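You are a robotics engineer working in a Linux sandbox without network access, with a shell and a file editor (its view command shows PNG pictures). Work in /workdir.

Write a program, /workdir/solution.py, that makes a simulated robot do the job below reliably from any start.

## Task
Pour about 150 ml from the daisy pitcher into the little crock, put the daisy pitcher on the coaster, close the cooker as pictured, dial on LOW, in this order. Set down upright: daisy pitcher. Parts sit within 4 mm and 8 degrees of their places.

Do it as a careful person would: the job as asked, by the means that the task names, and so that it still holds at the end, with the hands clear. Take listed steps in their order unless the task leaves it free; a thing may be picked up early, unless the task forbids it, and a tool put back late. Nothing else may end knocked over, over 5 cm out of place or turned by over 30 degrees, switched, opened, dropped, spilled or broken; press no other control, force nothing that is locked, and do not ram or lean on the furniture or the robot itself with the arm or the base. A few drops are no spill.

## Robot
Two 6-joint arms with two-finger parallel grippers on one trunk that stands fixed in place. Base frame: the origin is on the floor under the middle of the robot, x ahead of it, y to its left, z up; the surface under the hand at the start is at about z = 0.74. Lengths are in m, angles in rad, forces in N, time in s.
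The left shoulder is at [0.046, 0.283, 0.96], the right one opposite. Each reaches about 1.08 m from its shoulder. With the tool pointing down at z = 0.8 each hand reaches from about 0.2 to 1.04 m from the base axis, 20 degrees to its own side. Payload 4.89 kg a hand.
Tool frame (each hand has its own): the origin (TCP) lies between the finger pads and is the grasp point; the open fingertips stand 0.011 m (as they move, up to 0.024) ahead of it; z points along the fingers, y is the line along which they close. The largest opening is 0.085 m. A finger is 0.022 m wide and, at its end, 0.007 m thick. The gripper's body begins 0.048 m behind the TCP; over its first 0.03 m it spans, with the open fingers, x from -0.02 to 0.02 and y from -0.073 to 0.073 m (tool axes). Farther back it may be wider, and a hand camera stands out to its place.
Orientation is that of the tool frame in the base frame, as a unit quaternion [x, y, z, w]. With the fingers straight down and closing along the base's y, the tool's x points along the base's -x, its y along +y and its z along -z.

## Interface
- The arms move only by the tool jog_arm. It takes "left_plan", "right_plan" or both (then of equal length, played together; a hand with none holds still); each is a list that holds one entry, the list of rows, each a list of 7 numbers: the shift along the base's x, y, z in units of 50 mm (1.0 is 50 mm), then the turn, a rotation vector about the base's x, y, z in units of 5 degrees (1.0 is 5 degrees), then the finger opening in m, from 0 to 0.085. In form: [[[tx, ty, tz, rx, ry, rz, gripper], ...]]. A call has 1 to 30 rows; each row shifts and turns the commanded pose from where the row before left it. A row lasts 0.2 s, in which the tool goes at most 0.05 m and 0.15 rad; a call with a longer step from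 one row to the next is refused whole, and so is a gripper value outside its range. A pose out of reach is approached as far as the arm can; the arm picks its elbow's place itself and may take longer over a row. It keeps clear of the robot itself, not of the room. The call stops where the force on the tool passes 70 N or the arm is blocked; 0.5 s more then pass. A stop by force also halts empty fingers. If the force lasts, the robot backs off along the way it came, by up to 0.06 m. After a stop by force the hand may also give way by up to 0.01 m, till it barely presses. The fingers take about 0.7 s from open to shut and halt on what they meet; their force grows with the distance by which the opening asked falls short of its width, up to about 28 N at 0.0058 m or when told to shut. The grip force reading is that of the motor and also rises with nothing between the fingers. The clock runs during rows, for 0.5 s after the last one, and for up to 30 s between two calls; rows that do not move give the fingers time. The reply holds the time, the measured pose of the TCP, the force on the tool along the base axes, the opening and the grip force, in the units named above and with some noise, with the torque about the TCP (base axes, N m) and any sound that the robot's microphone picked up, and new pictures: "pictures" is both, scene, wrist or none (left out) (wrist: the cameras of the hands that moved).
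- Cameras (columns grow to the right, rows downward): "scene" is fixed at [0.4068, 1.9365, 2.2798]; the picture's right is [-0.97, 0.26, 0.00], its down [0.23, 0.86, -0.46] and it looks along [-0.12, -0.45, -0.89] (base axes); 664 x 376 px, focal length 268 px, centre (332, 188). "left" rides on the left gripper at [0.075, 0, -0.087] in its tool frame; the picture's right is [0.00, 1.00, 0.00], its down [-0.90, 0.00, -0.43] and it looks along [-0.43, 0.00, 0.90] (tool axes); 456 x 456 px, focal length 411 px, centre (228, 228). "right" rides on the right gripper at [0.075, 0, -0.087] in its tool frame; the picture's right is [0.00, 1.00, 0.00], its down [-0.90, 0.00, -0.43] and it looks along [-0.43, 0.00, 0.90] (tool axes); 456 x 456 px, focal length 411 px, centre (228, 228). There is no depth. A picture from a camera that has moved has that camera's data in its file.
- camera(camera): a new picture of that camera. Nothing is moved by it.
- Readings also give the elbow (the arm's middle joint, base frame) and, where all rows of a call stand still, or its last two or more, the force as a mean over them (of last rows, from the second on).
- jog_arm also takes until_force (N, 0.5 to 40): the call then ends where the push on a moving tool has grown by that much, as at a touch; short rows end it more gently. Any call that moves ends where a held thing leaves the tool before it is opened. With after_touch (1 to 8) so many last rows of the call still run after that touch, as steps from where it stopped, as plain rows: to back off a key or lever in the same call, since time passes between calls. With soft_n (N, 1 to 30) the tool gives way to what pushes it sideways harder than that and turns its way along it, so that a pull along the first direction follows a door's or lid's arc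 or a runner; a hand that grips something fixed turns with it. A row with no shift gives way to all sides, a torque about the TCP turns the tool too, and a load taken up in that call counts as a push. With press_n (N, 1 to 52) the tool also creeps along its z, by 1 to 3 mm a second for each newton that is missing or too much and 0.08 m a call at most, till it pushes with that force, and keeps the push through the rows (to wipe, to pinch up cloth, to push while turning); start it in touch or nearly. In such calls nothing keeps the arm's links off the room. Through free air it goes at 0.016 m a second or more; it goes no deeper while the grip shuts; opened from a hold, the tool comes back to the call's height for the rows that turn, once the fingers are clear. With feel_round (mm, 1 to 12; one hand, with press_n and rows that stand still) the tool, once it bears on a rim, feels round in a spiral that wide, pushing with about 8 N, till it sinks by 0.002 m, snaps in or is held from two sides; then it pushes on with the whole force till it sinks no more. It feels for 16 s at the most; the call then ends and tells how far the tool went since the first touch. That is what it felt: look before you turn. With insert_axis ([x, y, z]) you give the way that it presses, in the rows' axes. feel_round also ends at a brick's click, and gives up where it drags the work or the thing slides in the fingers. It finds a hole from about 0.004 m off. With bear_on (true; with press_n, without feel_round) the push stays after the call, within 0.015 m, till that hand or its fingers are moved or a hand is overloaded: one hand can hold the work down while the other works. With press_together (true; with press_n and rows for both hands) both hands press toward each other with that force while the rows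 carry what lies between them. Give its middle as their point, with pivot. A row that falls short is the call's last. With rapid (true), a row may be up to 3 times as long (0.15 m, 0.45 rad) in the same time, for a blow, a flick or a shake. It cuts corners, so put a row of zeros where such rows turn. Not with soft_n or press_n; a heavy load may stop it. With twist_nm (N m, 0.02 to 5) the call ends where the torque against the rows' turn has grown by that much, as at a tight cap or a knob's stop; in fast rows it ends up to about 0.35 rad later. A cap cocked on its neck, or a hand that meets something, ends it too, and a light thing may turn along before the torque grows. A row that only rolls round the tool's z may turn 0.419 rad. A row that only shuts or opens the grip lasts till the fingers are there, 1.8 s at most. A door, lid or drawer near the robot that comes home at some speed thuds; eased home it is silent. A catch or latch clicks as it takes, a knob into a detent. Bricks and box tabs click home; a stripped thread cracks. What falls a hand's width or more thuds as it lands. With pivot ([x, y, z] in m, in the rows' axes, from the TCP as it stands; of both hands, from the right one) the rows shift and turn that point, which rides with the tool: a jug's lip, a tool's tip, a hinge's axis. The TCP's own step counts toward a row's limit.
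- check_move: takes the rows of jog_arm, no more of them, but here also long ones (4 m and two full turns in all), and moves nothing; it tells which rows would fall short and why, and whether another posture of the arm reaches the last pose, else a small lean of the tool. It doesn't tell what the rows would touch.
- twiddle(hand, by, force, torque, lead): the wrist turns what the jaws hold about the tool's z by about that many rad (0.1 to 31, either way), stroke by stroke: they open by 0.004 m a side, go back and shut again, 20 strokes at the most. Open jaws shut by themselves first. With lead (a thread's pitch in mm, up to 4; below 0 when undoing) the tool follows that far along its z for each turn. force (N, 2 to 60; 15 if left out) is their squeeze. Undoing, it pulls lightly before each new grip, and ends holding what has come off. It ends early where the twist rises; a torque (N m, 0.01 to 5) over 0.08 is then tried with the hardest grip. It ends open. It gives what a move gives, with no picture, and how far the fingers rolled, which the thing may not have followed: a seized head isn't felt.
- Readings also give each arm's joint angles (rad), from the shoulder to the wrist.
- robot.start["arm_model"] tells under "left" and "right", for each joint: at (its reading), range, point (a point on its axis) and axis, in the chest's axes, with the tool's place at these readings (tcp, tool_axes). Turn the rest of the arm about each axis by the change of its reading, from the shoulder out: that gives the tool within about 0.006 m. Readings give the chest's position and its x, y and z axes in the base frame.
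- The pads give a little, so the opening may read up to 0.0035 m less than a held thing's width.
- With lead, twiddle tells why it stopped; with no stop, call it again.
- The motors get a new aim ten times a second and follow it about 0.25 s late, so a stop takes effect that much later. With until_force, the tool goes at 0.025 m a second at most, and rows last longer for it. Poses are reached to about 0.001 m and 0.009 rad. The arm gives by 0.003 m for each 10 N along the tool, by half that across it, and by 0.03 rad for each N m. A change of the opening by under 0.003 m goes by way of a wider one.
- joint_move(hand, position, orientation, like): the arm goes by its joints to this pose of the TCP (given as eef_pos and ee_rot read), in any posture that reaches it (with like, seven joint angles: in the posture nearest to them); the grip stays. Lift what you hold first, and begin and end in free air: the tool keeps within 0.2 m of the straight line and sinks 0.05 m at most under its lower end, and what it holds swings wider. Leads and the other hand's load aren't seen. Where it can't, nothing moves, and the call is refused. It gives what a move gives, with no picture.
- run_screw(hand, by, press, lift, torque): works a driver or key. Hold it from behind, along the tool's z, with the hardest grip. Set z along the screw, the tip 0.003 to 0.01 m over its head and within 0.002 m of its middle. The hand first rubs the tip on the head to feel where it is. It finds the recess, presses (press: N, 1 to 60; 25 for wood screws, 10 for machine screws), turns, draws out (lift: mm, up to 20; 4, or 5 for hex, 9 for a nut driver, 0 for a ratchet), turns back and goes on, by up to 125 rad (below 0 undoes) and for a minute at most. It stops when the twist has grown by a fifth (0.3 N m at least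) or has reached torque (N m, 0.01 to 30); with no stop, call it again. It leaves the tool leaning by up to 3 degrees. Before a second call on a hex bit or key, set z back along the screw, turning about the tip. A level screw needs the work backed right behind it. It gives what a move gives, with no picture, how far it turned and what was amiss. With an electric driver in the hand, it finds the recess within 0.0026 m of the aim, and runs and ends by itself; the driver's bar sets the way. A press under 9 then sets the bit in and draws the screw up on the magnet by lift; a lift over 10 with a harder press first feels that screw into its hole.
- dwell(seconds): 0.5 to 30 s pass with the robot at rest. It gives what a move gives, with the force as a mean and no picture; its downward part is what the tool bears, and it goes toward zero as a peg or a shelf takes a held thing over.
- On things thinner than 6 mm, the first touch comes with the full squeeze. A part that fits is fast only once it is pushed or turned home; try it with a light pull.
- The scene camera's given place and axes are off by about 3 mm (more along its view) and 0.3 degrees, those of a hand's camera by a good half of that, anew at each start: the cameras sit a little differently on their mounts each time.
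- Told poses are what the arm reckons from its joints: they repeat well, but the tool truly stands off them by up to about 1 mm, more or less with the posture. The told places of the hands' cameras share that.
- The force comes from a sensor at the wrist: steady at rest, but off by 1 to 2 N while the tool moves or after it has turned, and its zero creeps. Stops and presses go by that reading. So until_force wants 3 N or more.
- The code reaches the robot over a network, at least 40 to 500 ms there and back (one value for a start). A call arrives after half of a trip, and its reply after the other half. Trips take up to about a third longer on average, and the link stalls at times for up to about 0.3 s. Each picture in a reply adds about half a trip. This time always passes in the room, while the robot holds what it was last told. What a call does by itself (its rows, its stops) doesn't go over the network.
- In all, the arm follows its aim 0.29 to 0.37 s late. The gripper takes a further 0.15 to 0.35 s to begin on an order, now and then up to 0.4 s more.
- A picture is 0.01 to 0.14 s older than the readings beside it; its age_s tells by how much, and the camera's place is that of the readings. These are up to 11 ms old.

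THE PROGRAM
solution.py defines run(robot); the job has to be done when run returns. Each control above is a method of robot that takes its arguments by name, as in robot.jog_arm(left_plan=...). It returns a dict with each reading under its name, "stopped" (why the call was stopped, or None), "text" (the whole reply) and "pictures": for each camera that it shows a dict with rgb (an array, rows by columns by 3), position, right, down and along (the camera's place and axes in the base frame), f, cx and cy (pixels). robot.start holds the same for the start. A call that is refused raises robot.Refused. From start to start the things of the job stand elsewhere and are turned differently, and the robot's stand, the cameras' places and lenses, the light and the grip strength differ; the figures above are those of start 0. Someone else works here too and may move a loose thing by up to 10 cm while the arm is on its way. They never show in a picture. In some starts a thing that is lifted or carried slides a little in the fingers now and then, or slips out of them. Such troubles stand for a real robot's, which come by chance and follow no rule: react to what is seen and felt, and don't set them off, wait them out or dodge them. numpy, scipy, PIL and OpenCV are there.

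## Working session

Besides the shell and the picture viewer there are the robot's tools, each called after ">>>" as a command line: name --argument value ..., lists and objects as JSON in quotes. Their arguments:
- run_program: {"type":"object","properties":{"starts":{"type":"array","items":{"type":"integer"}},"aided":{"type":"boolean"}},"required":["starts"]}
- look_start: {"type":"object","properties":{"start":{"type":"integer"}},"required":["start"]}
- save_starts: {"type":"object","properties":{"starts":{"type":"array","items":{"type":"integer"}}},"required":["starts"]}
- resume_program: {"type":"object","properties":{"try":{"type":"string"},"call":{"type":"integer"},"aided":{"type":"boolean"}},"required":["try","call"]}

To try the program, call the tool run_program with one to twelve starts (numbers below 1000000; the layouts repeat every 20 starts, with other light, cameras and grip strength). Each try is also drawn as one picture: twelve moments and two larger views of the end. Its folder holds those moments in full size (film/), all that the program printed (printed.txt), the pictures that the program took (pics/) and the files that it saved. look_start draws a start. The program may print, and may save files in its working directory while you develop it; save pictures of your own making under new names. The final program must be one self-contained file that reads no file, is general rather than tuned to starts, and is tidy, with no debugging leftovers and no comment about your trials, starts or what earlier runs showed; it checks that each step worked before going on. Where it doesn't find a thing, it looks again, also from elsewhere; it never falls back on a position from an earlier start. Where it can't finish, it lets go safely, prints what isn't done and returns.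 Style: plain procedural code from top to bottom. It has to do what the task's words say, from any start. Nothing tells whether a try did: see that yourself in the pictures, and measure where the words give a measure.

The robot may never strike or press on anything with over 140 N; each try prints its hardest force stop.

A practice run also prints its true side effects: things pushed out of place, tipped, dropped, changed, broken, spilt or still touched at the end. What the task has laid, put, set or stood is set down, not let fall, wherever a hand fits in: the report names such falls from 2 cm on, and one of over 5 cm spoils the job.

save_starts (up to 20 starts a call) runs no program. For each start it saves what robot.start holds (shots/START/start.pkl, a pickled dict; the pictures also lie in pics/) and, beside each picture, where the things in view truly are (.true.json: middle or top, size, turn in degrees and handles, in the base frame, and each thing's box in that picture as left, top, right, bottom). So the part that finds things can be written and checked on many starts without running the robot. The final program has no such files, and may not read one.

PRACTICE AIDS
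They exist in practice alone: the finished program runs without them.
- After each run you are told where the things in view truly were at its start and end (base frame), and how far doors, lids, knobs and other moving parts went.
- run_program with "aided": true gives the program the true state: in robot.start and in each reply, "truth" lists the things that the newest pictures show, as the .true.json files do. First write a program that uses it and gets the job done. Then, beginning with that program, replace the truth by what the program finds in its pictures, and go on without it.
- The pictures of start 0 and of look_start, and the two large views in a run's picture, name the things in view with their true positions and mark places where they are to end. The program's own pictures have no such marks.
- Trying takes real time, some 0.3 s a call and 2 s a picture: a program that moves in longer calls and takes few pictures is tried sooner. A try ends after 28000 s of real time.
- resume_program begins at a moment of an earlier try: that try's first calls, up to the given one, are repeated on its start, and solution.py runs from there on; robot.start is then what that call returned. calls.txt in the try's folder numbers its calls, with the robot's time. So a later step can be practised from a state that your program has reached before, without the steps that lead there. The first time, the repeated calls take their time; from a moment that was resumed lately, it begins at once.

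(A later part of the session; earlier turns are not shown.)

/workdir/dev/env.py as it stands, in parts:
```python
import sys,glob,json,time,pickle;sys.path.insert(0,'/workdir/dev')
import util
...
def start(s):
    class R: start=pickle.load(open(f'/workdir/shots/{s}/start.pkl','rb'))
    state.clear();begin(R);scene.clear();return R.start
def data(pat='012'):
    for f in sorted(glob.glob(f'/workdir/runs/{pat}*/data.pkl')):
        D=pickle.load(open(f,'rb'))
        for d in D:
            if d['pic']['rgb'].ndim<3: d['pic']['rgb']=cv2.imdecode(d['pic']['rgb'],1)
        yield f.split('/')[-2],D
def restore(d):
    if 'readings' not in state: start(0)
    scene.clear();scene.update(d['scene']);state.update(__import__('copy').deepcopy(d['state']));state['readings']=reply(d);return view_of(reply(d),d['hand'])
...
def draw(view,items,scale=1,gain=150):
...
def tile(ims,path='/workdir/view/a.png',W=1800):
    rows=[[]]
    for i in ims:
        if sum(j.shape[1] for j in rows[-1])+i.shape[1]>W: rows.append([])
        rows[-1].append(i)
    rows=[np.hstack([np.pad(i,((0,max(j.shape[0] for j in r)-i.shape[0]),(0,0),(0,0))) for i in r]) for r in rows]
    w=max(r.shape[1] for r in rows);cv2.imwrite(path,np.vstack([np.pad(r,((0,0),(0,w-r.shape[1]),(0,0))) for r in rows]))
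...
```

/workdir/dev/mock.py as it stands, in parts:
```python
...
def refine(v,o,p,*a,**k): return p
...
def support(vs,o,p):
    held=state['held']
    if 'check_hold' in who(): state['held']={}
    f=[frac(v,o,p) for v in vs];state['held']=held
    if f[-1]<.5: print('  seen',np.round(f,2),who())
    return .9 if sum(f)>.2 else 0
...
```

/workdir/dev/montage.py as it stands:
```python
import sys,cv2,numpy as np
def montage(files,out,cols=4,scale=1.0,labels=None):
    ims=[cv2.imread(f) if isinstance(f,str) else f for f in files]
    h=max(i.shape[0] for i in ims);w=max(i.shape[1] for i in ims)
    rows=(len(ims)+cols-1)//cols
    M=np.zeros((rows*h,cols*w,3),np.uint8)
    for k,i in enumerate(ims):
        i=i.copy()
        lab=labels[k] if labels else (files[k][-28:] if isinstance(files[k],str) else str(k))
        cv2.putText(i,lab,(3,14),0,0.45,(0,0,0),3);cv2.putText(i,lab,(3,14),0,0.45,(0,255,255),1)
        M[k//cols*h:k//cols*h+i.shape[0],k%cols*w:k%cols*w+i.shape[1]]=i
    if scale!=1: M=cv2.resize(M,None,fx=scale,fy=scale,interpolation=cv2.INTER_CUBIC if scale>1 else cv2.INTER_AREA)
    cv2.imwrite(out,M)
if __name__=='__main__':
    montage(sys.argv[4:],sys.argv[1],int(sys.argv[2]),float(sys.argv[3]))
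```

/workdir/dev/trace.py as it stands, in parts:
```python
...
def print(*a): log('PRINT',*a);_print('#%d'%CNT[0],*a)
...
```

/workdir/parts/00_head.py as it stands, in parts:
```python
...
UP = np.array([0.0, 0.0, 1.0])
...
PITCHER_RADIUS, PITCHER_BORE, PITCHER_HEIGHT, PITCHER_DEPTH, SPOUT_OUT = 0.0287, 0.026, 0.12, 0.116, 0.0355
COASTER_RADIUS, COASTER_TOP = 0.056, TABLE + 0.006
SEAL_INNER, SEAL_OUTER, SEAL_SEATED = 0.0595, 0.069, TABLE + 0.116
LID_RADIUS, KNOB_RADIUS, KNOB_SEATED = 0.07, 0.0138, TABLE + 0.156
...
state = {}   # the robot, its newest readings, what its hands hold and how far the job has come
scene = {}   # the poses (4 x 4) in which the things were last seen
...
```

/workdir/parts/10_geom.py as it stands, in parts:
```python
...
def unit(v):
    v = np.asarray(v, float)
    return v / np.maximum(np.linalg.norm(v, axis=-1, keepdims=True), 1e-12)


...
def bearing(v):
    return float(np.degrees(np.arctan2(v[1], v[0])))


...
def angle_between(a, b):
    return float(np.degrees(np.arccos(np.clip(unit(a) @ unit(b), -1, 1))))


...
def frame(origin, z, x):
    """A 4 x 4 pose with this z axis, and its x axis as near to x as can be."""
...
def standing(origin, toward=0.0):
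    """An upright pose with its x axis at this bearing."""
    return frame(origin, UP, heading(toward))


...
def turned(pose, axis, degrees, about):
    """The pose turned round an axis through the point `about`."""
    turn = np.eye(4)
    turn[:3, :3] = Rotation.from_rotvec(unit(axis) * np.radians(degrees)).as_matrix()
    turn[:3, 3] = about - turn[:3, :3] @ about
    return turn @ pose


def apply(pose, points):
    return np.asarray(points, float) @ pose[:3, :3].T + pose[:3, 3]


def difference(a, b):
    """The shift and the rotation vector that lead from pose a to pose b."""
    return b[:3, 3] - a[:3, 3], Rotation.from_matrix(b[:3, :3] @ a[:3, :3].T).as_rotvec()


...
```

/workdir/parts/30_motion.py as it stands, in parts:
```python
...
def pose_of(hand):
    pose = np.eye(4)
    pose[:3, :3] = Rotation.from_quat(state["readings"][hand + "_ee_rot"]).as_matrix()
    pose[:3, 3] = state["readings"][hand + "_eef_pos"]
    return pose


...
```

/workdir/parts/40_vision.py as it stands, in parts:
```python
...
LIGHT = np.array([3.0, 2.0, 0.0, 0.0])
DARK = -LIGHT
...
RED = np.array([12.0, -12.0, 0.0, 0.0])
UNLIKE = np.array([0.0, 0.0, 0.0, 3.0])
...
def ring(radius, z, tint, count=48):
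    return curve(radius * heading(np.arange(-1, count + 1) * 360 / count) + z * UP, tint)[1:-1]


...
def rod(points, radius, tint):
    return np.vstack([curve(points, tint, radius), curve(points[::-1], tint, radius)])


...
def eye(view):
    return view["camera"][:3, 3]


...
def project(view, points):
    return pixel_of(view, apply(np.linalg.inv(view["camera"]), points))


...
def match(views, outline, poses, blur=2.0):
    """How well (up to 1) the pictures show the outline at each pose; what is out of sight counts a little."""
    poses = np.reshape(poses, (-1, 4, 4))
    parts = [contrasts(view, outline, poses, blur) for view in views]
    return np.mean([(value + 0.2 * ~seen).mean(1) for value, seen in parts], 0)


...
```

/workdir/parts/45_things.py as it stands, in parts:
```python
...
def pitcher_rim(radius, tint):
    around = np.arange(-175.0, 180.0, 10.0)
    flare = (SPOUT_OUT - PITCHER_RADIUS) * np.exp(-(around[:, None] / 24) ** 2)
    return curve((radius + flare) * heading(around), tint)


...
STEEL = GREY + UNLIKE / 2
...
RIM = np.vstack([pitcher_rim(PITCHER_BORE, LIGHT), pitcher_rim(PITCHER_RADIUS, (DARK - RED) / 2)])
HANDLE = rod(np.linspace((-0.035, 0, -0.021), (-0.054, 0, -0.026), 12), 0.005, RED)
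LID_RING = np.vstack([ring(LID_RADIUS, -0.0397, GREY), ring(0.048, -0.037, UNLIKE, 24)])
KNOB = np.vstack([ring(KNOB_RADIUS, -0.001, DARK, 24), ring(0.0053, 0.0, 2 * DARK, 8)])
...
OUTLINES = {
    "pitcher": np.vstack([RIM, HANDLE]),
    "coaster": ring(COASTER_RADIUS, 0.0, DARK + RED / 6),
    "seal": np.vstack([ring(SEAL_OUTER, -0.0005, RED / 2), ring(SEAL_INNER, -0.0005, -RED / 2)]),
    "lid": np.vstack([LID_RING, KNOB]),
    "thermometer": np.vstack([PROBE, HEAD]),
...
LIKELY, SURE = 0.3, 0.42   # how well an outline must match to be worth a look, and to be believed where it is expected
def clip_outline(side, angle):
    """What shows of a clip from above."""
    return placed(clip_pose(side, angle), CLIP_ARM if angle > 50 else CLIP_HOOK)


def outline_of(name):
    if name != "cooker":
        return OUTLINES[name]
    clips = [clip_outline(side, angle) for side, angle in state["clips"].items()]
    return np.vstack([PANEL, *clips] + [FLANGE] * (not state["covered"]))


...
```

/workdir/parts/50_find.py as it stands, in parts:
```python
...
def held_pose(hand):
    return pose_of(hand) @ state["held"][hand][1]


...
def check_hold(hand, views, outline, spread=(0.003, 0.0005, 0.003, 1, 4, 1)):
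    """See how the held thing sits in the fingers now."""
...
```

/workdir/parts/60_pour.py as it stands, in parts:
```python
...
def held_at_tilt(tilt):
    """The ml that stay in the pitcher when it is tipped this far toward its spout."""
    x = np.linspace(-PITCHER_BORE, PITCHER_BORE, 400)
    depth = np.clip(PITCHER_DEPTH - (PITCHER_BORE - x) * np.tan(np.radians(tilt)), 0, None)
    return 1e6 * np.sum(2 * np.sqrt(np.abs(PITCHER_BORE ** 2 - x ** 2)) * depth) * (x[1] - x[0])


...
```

View /workdir/view/a.png

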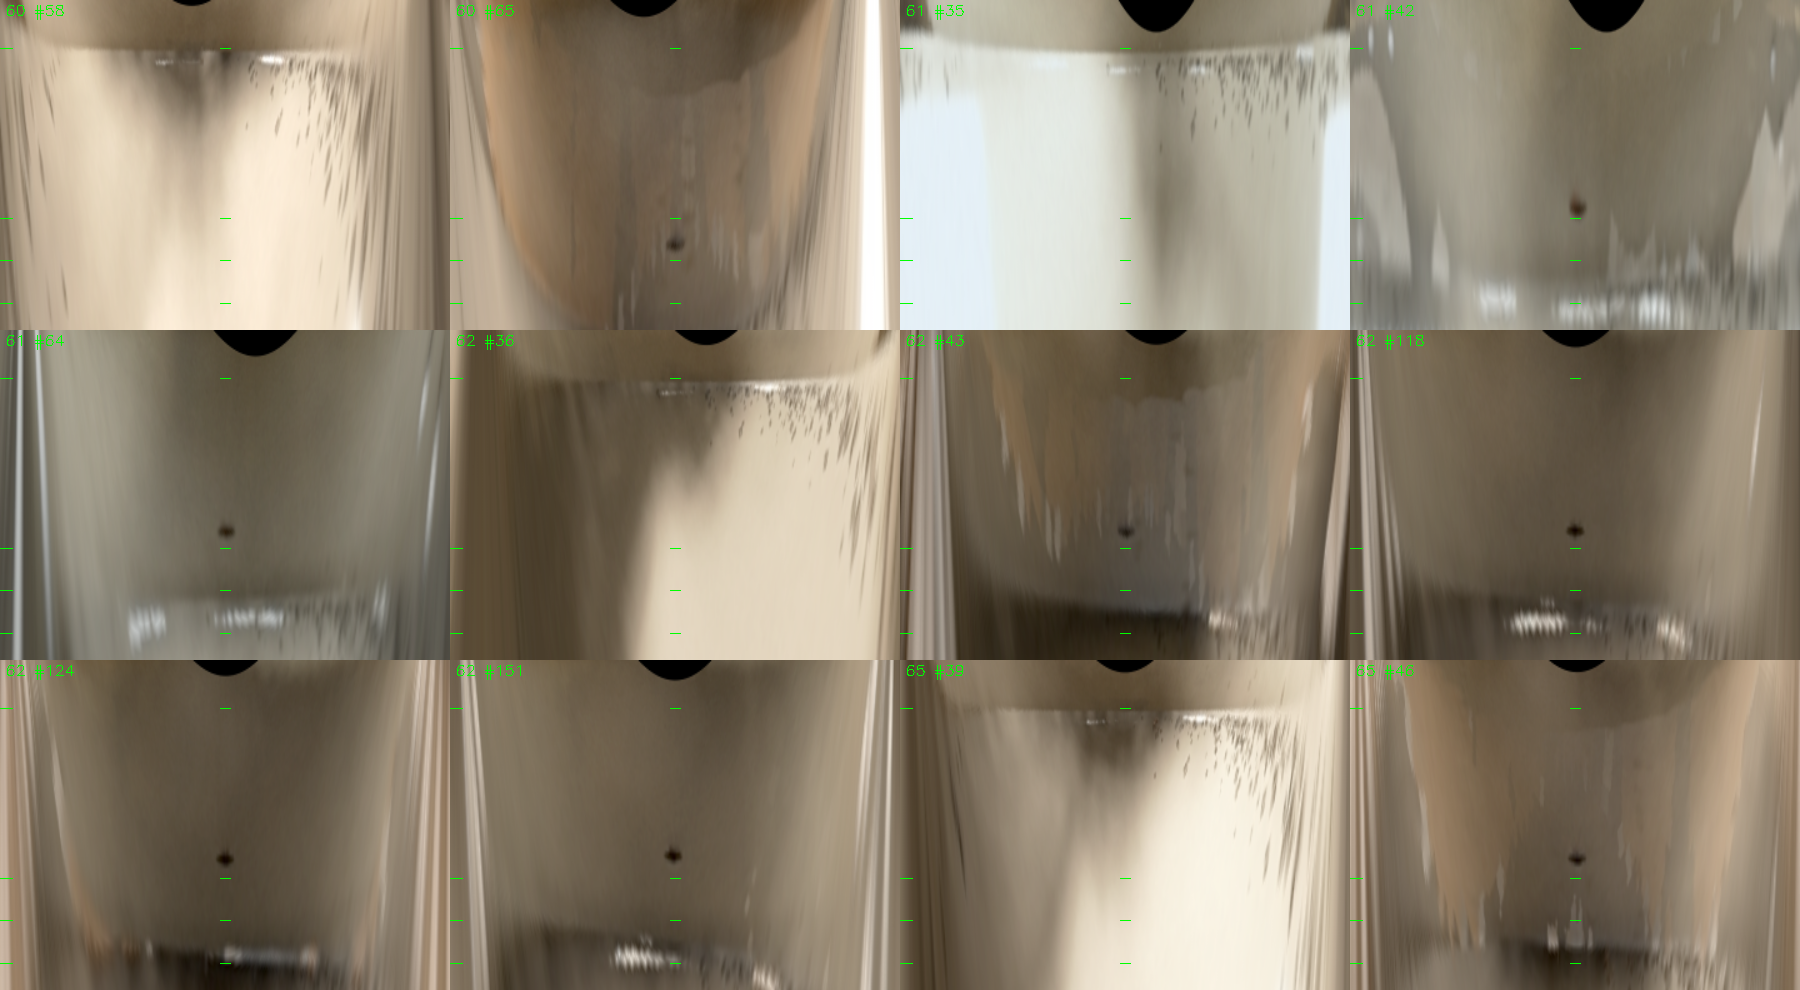

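```bash
cd /workdir && export OMP_NUM_THREADS=1 OPENBLAS_NUM_THREADS=1 && cat > /tmp/e.py <<'E'
import sys,re;sys.path.insert(0,'/workdir/dev')
from sub import sub,fn
sub('00','COASTER_RADIUS, COASTER_TOP','SPOUT_SILL = 0.111   # above the pitcher\'s floor\nCOASTER_RADIUS, COASTER_TOP')
sub('60','np.clip(PITCHER_DEPTH - (PITCHER_BORE - x)','np.clip(SPOUT_SILL - (PITCHER_BORE - x)')
fn('60','milk_in','''def milk_surface(view, pitcher):
    """(middle, match) of the milk's surface in the held pitcher, which may have turned a little between the pads."""
    mouth = np.zeros(view["colours"].shape[:2], np.float32)
    rim = apply(pitcher, pitcher_rim(PITCHER_BORE - 0.001, LIGHT)[:, :3])
    cv2.fillPoly(mouth, [np.int32(project(view, rim))], 1.0)
    views = [dict(view, colours=np.dstack([np.sqrt(view["colours"][..., :3]), mouth]))]
    axis = -np.outer(np.arange(0.01, PITCHER_DEPTH - 0.003, 0.0015), UP)
    middles = np.vstack([apply(turned(pitcher, view["tool"][:3, 1], turn, pitcher[:3, 3]), axis)
                         for turn in np.arange(-15.0, 15.1, 0.5)])
    poses = np.tile(np.eye(4), (len(middles), 1, 1))
    poses[:, :3, 3] = middles
    askew = np.linalg.norm(np.cross(unit(middles - pitcher[:3, 3]), pitcher[:3, 2]), axis=1)
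    pose = poses[np.argmax(match(views, SHORE, poses, 2.5) - 0.5 * askew)]
    pose = refine(views, SHORE, pose, (0.0005, 0.0005, 0.0015, 0, 0, 0), blur=3.0)
    return pose[:3, 3], support(views, SHORE, pose)
''')
sub('45','HANDLE = rod','SHORE = ring(PITCHER_BORE, 0.0, 4 * UNLIKE, 72)\nHANDLE = rod')
E
cat > dev/sub.py <<'E'
import glob,re
def sub(f,a,b):
    f=glob.glob('/workdir/parts/'+f+'*')[0]
    s=open(f).read();assert s.count(a)==1,(f,a,s.count(a));open(f,'w').write(s.replace(a,b))
def fn(f,name,new):
    f=glob.glob('/workdir/parts/'+f+'*')[0]
    s=open(f).read();m=re.search(r'^def %s\(.*?\n(\n\n|\Z)'%name,s,re.S|re.M);assert m,name
    open(f,'w').write(s[:m.start()]+(new+m.group(1) if new else '')+s[m.end():])
E
python3 /tmp/e.py; cat > /tmp/v.py <<'E'
exec(open('/workdir/dev/env.py').read())
for n,D in data('015'):
    g=None
    for d in D:
        if 'take' in d['label']: g=None
        if g is None and d['state'].get('held'): g=list(d['state']['held'].values())[0][1]
        if 'milk_in_hand' in d['label'] or d['label'].endswith('stand_pitcher'):
            v=restore(d);h=d['hand'];p0=pose_of(h)@g
            ps=[refine([v],RIM,p0,(s,s,s,0,0,s*600),blur=b,rounds=20) for s,b in((.001,5.),(.003,12.),(.008,24.))]
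            mm=match([v],RIM,ps);p=ps[np.argmax(mm-[0,.03,.06])]
            c,m=milk_surface(v,p);ax=p[:3,3]-c
            print(n[-2:],'%3d'%d['n'],mm.round(2),(1000*apply(np.linalg.inv(p0),p[:3,3])).round(1),' | %4.0f %5.1f off %.1f %.2f'%(1e6*np.pi*PITCHER_BORE**2*(PITCHER_DEPTH-np.linalg.norm(ax)),np.degrees(np.arctan2(*(ax@pose_of(h)[:3,:3]*[-1,1,-1])[[0,2]])),angle_between(ax,p[:3,2]),m))
E
python3 /tmp/v.py
```

```text
60  33 [0.46 0.46 0.46] [0.  0.2 2. ]  |  180 -11.2 off 1.3 0.81
60  58 [0.58 0.59 0.56] [ 0.4 -0.3  0. ]  |  180 -27.3 off 0.8 0.86
60  65 [0.53 0.53 0.52] [-1.6  0.3 -0.5]  |   10 -25.9 off 2.2 0.79
60  73 [0.52 0.54 0.53] [-1.5  0.3 -0.5]  |   16 -25.6 off 2.4 0.95
61  35 [0.59 0.59 0.59] [-0.1  0.2  0.6]  |  181 -35.2 off 1.0 0.96
61  42 [0.6  0.59 0.59] [-0.1  0.1  0.6]  |    4 -36.2 off 0.3 0.92
61  46 [0.63 0.63 0.63] [-0.   0.2  0.6]  |   26 -36.0 off 0.3 0.92
61  64 [0.51 0.51 0.51] [-0.2  0.1  0.6]  |   18 -27.8 off 0.3 0.86
61  72 [0.55 0.55 0.55] [-0.2  0.1  0.7]  |   25 -27.9 off 0.3 0.85
62  36 [0.53 0.53 0.53] [0.3 0.1 0.2]  |  180 -27.4 off 0.6 0.87
62  43 [0.56 0.56 0.56] [0.3 0.1 0. ]  |   17 -28.0 off 0.0 0.91
62  47 [0.6 0.6 0.6] [ 0.3  0.1 -0. ]  |   17 -28.1 off 0.2 0.94
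62  69 [0.53 0.53 0.53] [0.2 0.1 0.4]  |   22 -27.8 off 0.2 0.91
62  73 [0.57 0.57 0.57] [0.3 0.2 0.5]  |   21 -27.9 off 0.1 0.91
62  93 [0.53 0.53 0.53] [-0.6 -0.1  0.3]  |   20 -28.1 off 0.2 0.89
62  97 [0.57 0.56 0.56] [-0.6 -0.1  0.4]  |   19 -28.0 off 0.1 0.91
62 118 [0.53 0.53 0.53] [ 0.  -0.1  0.2]  |   17 -27.9 off 0.4 0.87
62 124 [0.51 0.51 0.51] [ 0.1 -0.1  0.1]  |   12 -27.6 off 0.4 0.91
62 128 [0.59 0.58 0.58] [ 0.1 -0.1  0. ]  |    5 -28.2 off 0.4 0.87
62 151 [0.51 0.51 0.51] [ 0.3 -0.2  1.6]  |    7 -28.2 off 0.6 0.86
62 155 [0.58 0.58 0.58] [ 0.3 -0.2  1.5]  |    2 -28.3 off 0.3 0.83
65  39 [0.56 0.55 0.57] [ 0.1 -0.   0.3]  |  180 -27.5 off 0.5 0.83
65  46 [0.57 0.57 0.57] [ 0.1 -0.   0.3]  |   22 -27.5 off 0.5 0.80
65  54 [0.54 0.53 0.53] [ 0.3 -0.1  0.2]  |   20 -28.1 off 0.2 0.98
```

```bash
cd /workdir && export OMP_NUM_THREADS=1 OPENBLAS_NUM_THREADS=1 && cat > /tmp/e.py <<'E'
import sys,re;sys.path.insert(0,'/workdir/dev')
from sub import sub,fn
fn('50','check_hold','''def check_hold(hand, views):
    """See how the held thing sits in the fingers now. It takes a clearly better match to believe that it slid."""
    name, tool, before = state["held"][hand][0], pose_of(hand), held_pose(hand)
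    outline, snug, slid = HELD[name]
    axes = frame(tool[:3, 3], before[:3, 2], tool[:3, 0])
    tries = [refine(views, outline, before, spread, axes, blur, 20)
             for spread, blur in ((snug, 6.0), (slid, 12.0), (2.5 * np.array(slid), 24.0))]
    pose = tries[np.argmax(match(views, outline, tries) - [0.0, 0.05, 0.08])]
    if support(views, outline, pose) > LIKELY:
        state["held"][hand] = name, np.linalg.inv(tool) @ pose
''')
sub('45','POINTED = (','''# For each thing that is carried: what shows of it then, and by about how much (three lengths, three
# angles; y is across the pads, z is the thing's) it sits askew when it is held snugly and when it has slid.
HELD = {
    "pitcher": (RIM, (0.001, 0.0005, 0.001, 0, 0, 0.6), (0.003, 0.0005, 0.003, 0, 0, 2)),
    "seal": (OUTLINES["seal"], (0.001, 0, 0, 0, 0, 0), (0.003, 0, 0.002, 1, 4, 0.5)),
    "lid": (OUTLINES["lid"], (0.001, 0, 0.0005, 0, 0, 0), (0.003, 0, 0.003, 1, 4, 0)),
    "thermometer": (UPRIGHT_STEM, (0, 0.0003, 0.001, 0, 1.2, 0.7), (0, 0.0005, 0.003, 0, 4, 2)),
}
POINTED = (''')
sub('45','HEAD = np.vstack','UPRIGHT_STEM = rod(np.linspace((0.016, 0, 0), (0.104, 0, 0), 24), 0.0019, DARK / 2 + UNLIKE)\nHEAD = np.vstack')
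sub('45','PROBE = np.vstack','KNOB_FLANKS = rod(np.linspace((0, 0, -0.002), (0, 0, -0.022), 12), KNOB_RADIUS, DARK)\nPROBE = np.vstack')
E
python3 /tmp/e.py; cat > /tmp/v.py <<'E'
exec(open('/workdir/dev/env.py').read())
_m=match
def match(v,o,p,*a):
    r=_m(v,o,p,*a)
    if isinstance(p,list) and len(p)==3: print(r.round(2),end=' ')
    return r
N={'seal':('lid seal',(0,0,-.004)),'lid':('little cooker lid',(0,0,-.025)),'thermometer':('dial thermometer',(.053,0,0))}
for n,D in data('015'):
    for i,d in enumerate(D):
        if d['label'].endswith(('lay_on_crock','fit_thermometer')):
            a=restore(D[i-1]);L=scene.get('lid');o=restore(d);h=d['hand'];nm=state['held'][h][0]
            p0=held_pose(h);check_hold(h,[o,a]);p=held_pose(h);t=d['truth'][N[nm][0]]
            print(n[-2:],nm,[(1000*(apply(q,N[nm][1])-t['centre'])).round(1) for q in(p0,p)],np.degrees(difference(p0,p)[1]).round(1),t.get('tilt'))
            if nm=='thermometer':
                K=refine([a],KNOB_FLANKS,L,(0,.002,0,0,0,0),standing(L[:3,3],bearing(eye(a)-L[:3,3])))
                print('   knob',(1000*(K-L)[:3,3]).round(1),support([a],KNOB_FLANKS,K),(1000*(K[:2,3]-d['truth']['little cooker lid']['centre'][:2])).round(1))
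E
python3 /tmp/v.py
```

```text
[0.35 0.44 0.44] 60 seal [array([-0.9,  0.9, -2.2]), array([-0.4, -0.2, -3.5])] [-2.3 -2.3  0.3] 0
[0.36 0.44 0.43] 60 lid [array([ 0.5, -0.8,  1.2]), array([ 0.2, -0.5,  0.1])] [-1.4 -2.7  0. ] 1
[0.85 0.85 0.85] 60 thermometer [array([-1.2,  2. , -0.1]), array([-1.1,  0.9,  0.2])] [-0.7 -1.4 -0. ] 2
   knob [-0.4 -0.2  0. ] 0.96080464 [-0.6 -0.3]
[0.41 0.45 0.46] 61 seal [array([ 0.1,  0.3, -1.6]), array([-0.5,  0.5, -1.6])] [ 0.  0. -0.] 0
[0.35 0.4  0.4 ] 61 lid [array([ 0.5, -0.2, -0.8]), array([0.8, 0. , 0.7])] [ 0. -0.  0.] 0
[0.94 0.94 0.94] 61 thermometer [array([-0.8, -0.2, -0.7]), array([ 0.1,  0.6, -0.4])] [ 1.  -1.4 -0. ] 1
   knob [0.1 0.1 0. ] 0.95902747 [ 0.3 -0.4]
[0.42 0.45 0.45] 65 seal [array([ 0. , -0.2, -0.6]), array([-0.4, -0.1, -0.6])] [-0.  0.  0.] 0
[0.35 0.35 0.35] 65 lid [array([ 1.1, -0.1, -0.2]), array([ 0.6, -0.4,  0.2])] [-0. -0. -0.] 1
[0.85 0.85 0.72] 65 thermometer [array([ 1.3, -0.6,  0.7]), array([-0.2, -0.8,  1. ])] [-0.4 -1.1 -0. ] 1
   knob [-0.5  0.   0. ] 0.9649534 [ 0.4 -0.3]
```

```bash
cd /workdir && export OMP_NUM_THREADS=1 OPENBLAS_NUM_THREADS=1 && cat > /tmp/e.py <<'E'
import sys,re;sys.path.insert(0,'/workdir/dev')
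from sub import sub,fn
sub('45','''    "seal": (OUTLINES["seal"], (0.001, 0, 0, 0, 0, 0),''','''    "seal": (np.vstack([SEAL_TOP, SEAL_FOOT]), (0.001, 0.0003, 0.001, 0, 0, 0),''')
sub('45','''    "lid": (OUTLINES["lid"], (0.001, 0, 0.0005, 0, 0, 0),''','''    "lid": (np.vstack([ring(LID_RADIUS, -0.0397, STEEL), KNOB, KNOB_FLANKS]), (0.001, 0.0003, 0.001, 0, 0, 0),''')
sub('45','''np.vstack([ring(SEAL_OUTER, -0.0005, RED / 2), ring(SEAL_INNER, -0.0005, -RED / 2)]),''','SEAL_TOP,')
sub('45','LID_RING = ','SEAL_TOP, SEAL_FOOT = (np.vstack([ring(SEAL_OUTER, z, RED / 2), ring(SEAL_INNER, z, -RED / 2)]) for z in (-0.0005, -0.0075))\nLID_RING = ')
E
python3 /tmp/e.py; python3 /tmp/v.py | grep -v -E 'therm|knob'; sed 's/check_hold(h,\[o,a\])/check_hold(h,[o])/' /tmp/v.py > /tmp/v2.py; python3 /tmp/v2.py | grep -v -E 'knob'
```

```text
[0.37 0.37 0.38] 60 seal [array([-0.9,  0.9, -2.2]), array([-0.8,  0.8, -0.1])] [ 0. -0.  0.] 0
[0.45 0.47 0.47] 60 lid [array([ 0.5, -0.8,  1.2]), array([-0.7, -0.1,  0.4])] [-0. -0. -0.] 1
[0.39 0.4  0.4 ] 61 seal [array([ 0.1,  0.3, -1.6]), array([-1. ,  0.4,  0.1])] [ 0.  0. -0.] 0
[0.44 0.49 0.49] 61 lid [array([ 0.5, -0.2, -0.8]), array([ 0.9, -0. ,  0.9])] [ 0. -0.  0.] 0
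[0.38 0.38 0.38] 65 seal [array([ 0. , -0.2, -0.6]), array([-0.8,  0.1,  0.3])] [-0.  0.  0.] 0
[0.44 0.44 0.44] 65 lid [array([ 1.1, -0.1, -0.2]), array([ 0.6, -0.4,  0.2])] [-0. -0. -0.] 1
[0.29 0.3  0.32] 60 seal [array([-0.9,  0.9, -2.2]), array([-0.6,  0.8, -0.8])] [ 0. -0.  0.] 0
[0.38 0.5  0.46] 60 lid [array([ 0.5, -0.8,  1.2]), array([ 0.2, -0.6, -0. ])] [-1.5 -2.6  0. ] 1
[0.8  0.84 0.94] 60 thermometer [array([-1.2,  2. , -0.1]), array([36.2, 14.1, 16.5])] [  9.2 -31.3  -0.1] 2
[0.28 0.3  0.31] 61 seal [array([ 0.1,  0.3, -1.6]), array([-0.6,  0.3, -1.1])] [ 0.  0. -0.] 0
[0.38 0.49 0.48] 61 lid [array([ 0.5, -0.2, -0.8]), array([ 0.7, -0.1,  0.7])] [ 0.8 -1.8  0. ] 0
[0.91 0.91 0.94] 61 thermometer [array([-0.8, -0.2, -0.7]), array([-0.4,  0.3, -0.7])] [ 0.4 -0.1 -0. ] 1
[0.28 0.3  0.31] 65 seal [array([ 0. , -0.2, -0.6]), array([-0.4,  0. , -1. ])] [-0.  0.  0.] 0
[0.42 0.47 0.47] 65 lid [array([ 1.1, -0.1, -0.2]), array([-0.7, -1.2,  0.9])] [ 0.8 -1.8  0. ] 1
[0.79 0.94 0.95] 65 thermometer [array([ 1.3, -0.6,  0.7]), array([17.7, -2.3,  8.7])] [ -1.8 -19.1  -0. ] 1
```

```bash
cd /workdir && export OMP_NUM_THREADS=1 OPENBLAS_NUM_THREADS=1 && sed -n '/^  \.1\(0[5-9]\|10\) /p' runs/015_start60/log.txt | cut -c1-130; cat > /tmp/v.py <<'E'
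exec(open('/workdir/dev/env.py').read())
ims=[]
for n,D in data('015'):
    for i,d in enumerate(D):
        if d['label'].endswith(('fit_thermometer')):
            a=restore(D[i-1]);o=restore(d);h=d['hand'];check_hold(h,[o,a]);p=held_pose(h)
            print([(r,[round(float(match([v],rod(np.linspace((0.016, 0, 0), (0.1, 0, 0), 24),r/1000, DARK / 2 + UNLIKE),p,1.)[0]),2) for v in(o,a)]) for r in (1.4,1.5,1.6,1.7,1.8,1.9,2.)])
        if d['label'].endswith(('shut_clip','look_at_dial>look_at')):
            v=restore(d);ims.append(draw(v,[(outline_of('cooker'),scene['cooker']),(OUTLINES['lid'],scene['lid'])]))
            print([round(float(support([v],clip_outline(s,a),scene['cooker'])),2) for s,a in state['clips'].items()])
tile(ims,W=1830)
E
python3 /tmp/v.py
```

```text
  .105 301.3 l1 [0.4366, 0.0551, 0.8766] F[1.4, 1.1, -1.6] w0.0605 0 fit_lid>fit_part>lay_on_crock>take 
  .106 302.5 l2 [0.4365, 0.0549, 0.8488] F[0.9, 1.3, -2.2] w0.0605 0 fit_lid>fit_part>lay_on_crock>take 
  .107 305.0 l9 [0.4375, 0.0554, 0.8066] F[-0.2, 0.2, -0.2] w0.0605 0 fit_lid>fit_part>lay_on_crock>take 
  .108 307.1 l4 [0.4374, 0.0554, 0.8066] F[-0.2, 0.0, -0.4] w0.0271 20 fit_lid>fit_part>lay_on_crock>take>set_grip 
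  .109 309.2 l7 [0.4364, 0.0553, 0.9464] F[-0.2, -0.3, -2.0] w0.0271 20 fit_lid>fit_part>lay_on_crock 
  .110 313.3 l17 [0.7163, 0.1033, 0.9467] F[-0.2, -0.1, -1.7] w0.0271 20 fit_lid>fit_part>lay_on_crock>travel 
[-0.0, 0.01]
[-0.1, 0.09]
[(1.4, [0.39, 0.9]), (1.5, [0.42, 0.91]), (1.6, [0.51, 0.91]), (1.7, [0.61, 0.91]), (1.8, [0.69, 0.9]), (1.9, [0.73, 0.89]), (2.0, [0.74, 0.88])]
[-0.06, 0.09]
[0.03, -0.07]
[(1.4, [0.51, 0.92]), (1.5, [0.61, 0.93]), (1.6, [0.71, 0.93]), (1.7, [0.8, 0.92]), (1.8, [0.85, 0.92]), (1.9, [0.87, 0.91]), (2.0, [0.87, 0.9])]
[-0.04, 0.07]
[0.0, 0.01]
[(1.4, [0.58, 0.87]), (1.5, [0.57, 0.89]), (1.6, [0.61, 0.9]), (1.7, [0.7, 0.9]), (1.8, [0.74, 0.9]), (1.9, [0.76, 0.9]), (2.0, [0.76, 0.89])]
[0.0, 0.0]
[0.0, 0.0]
```

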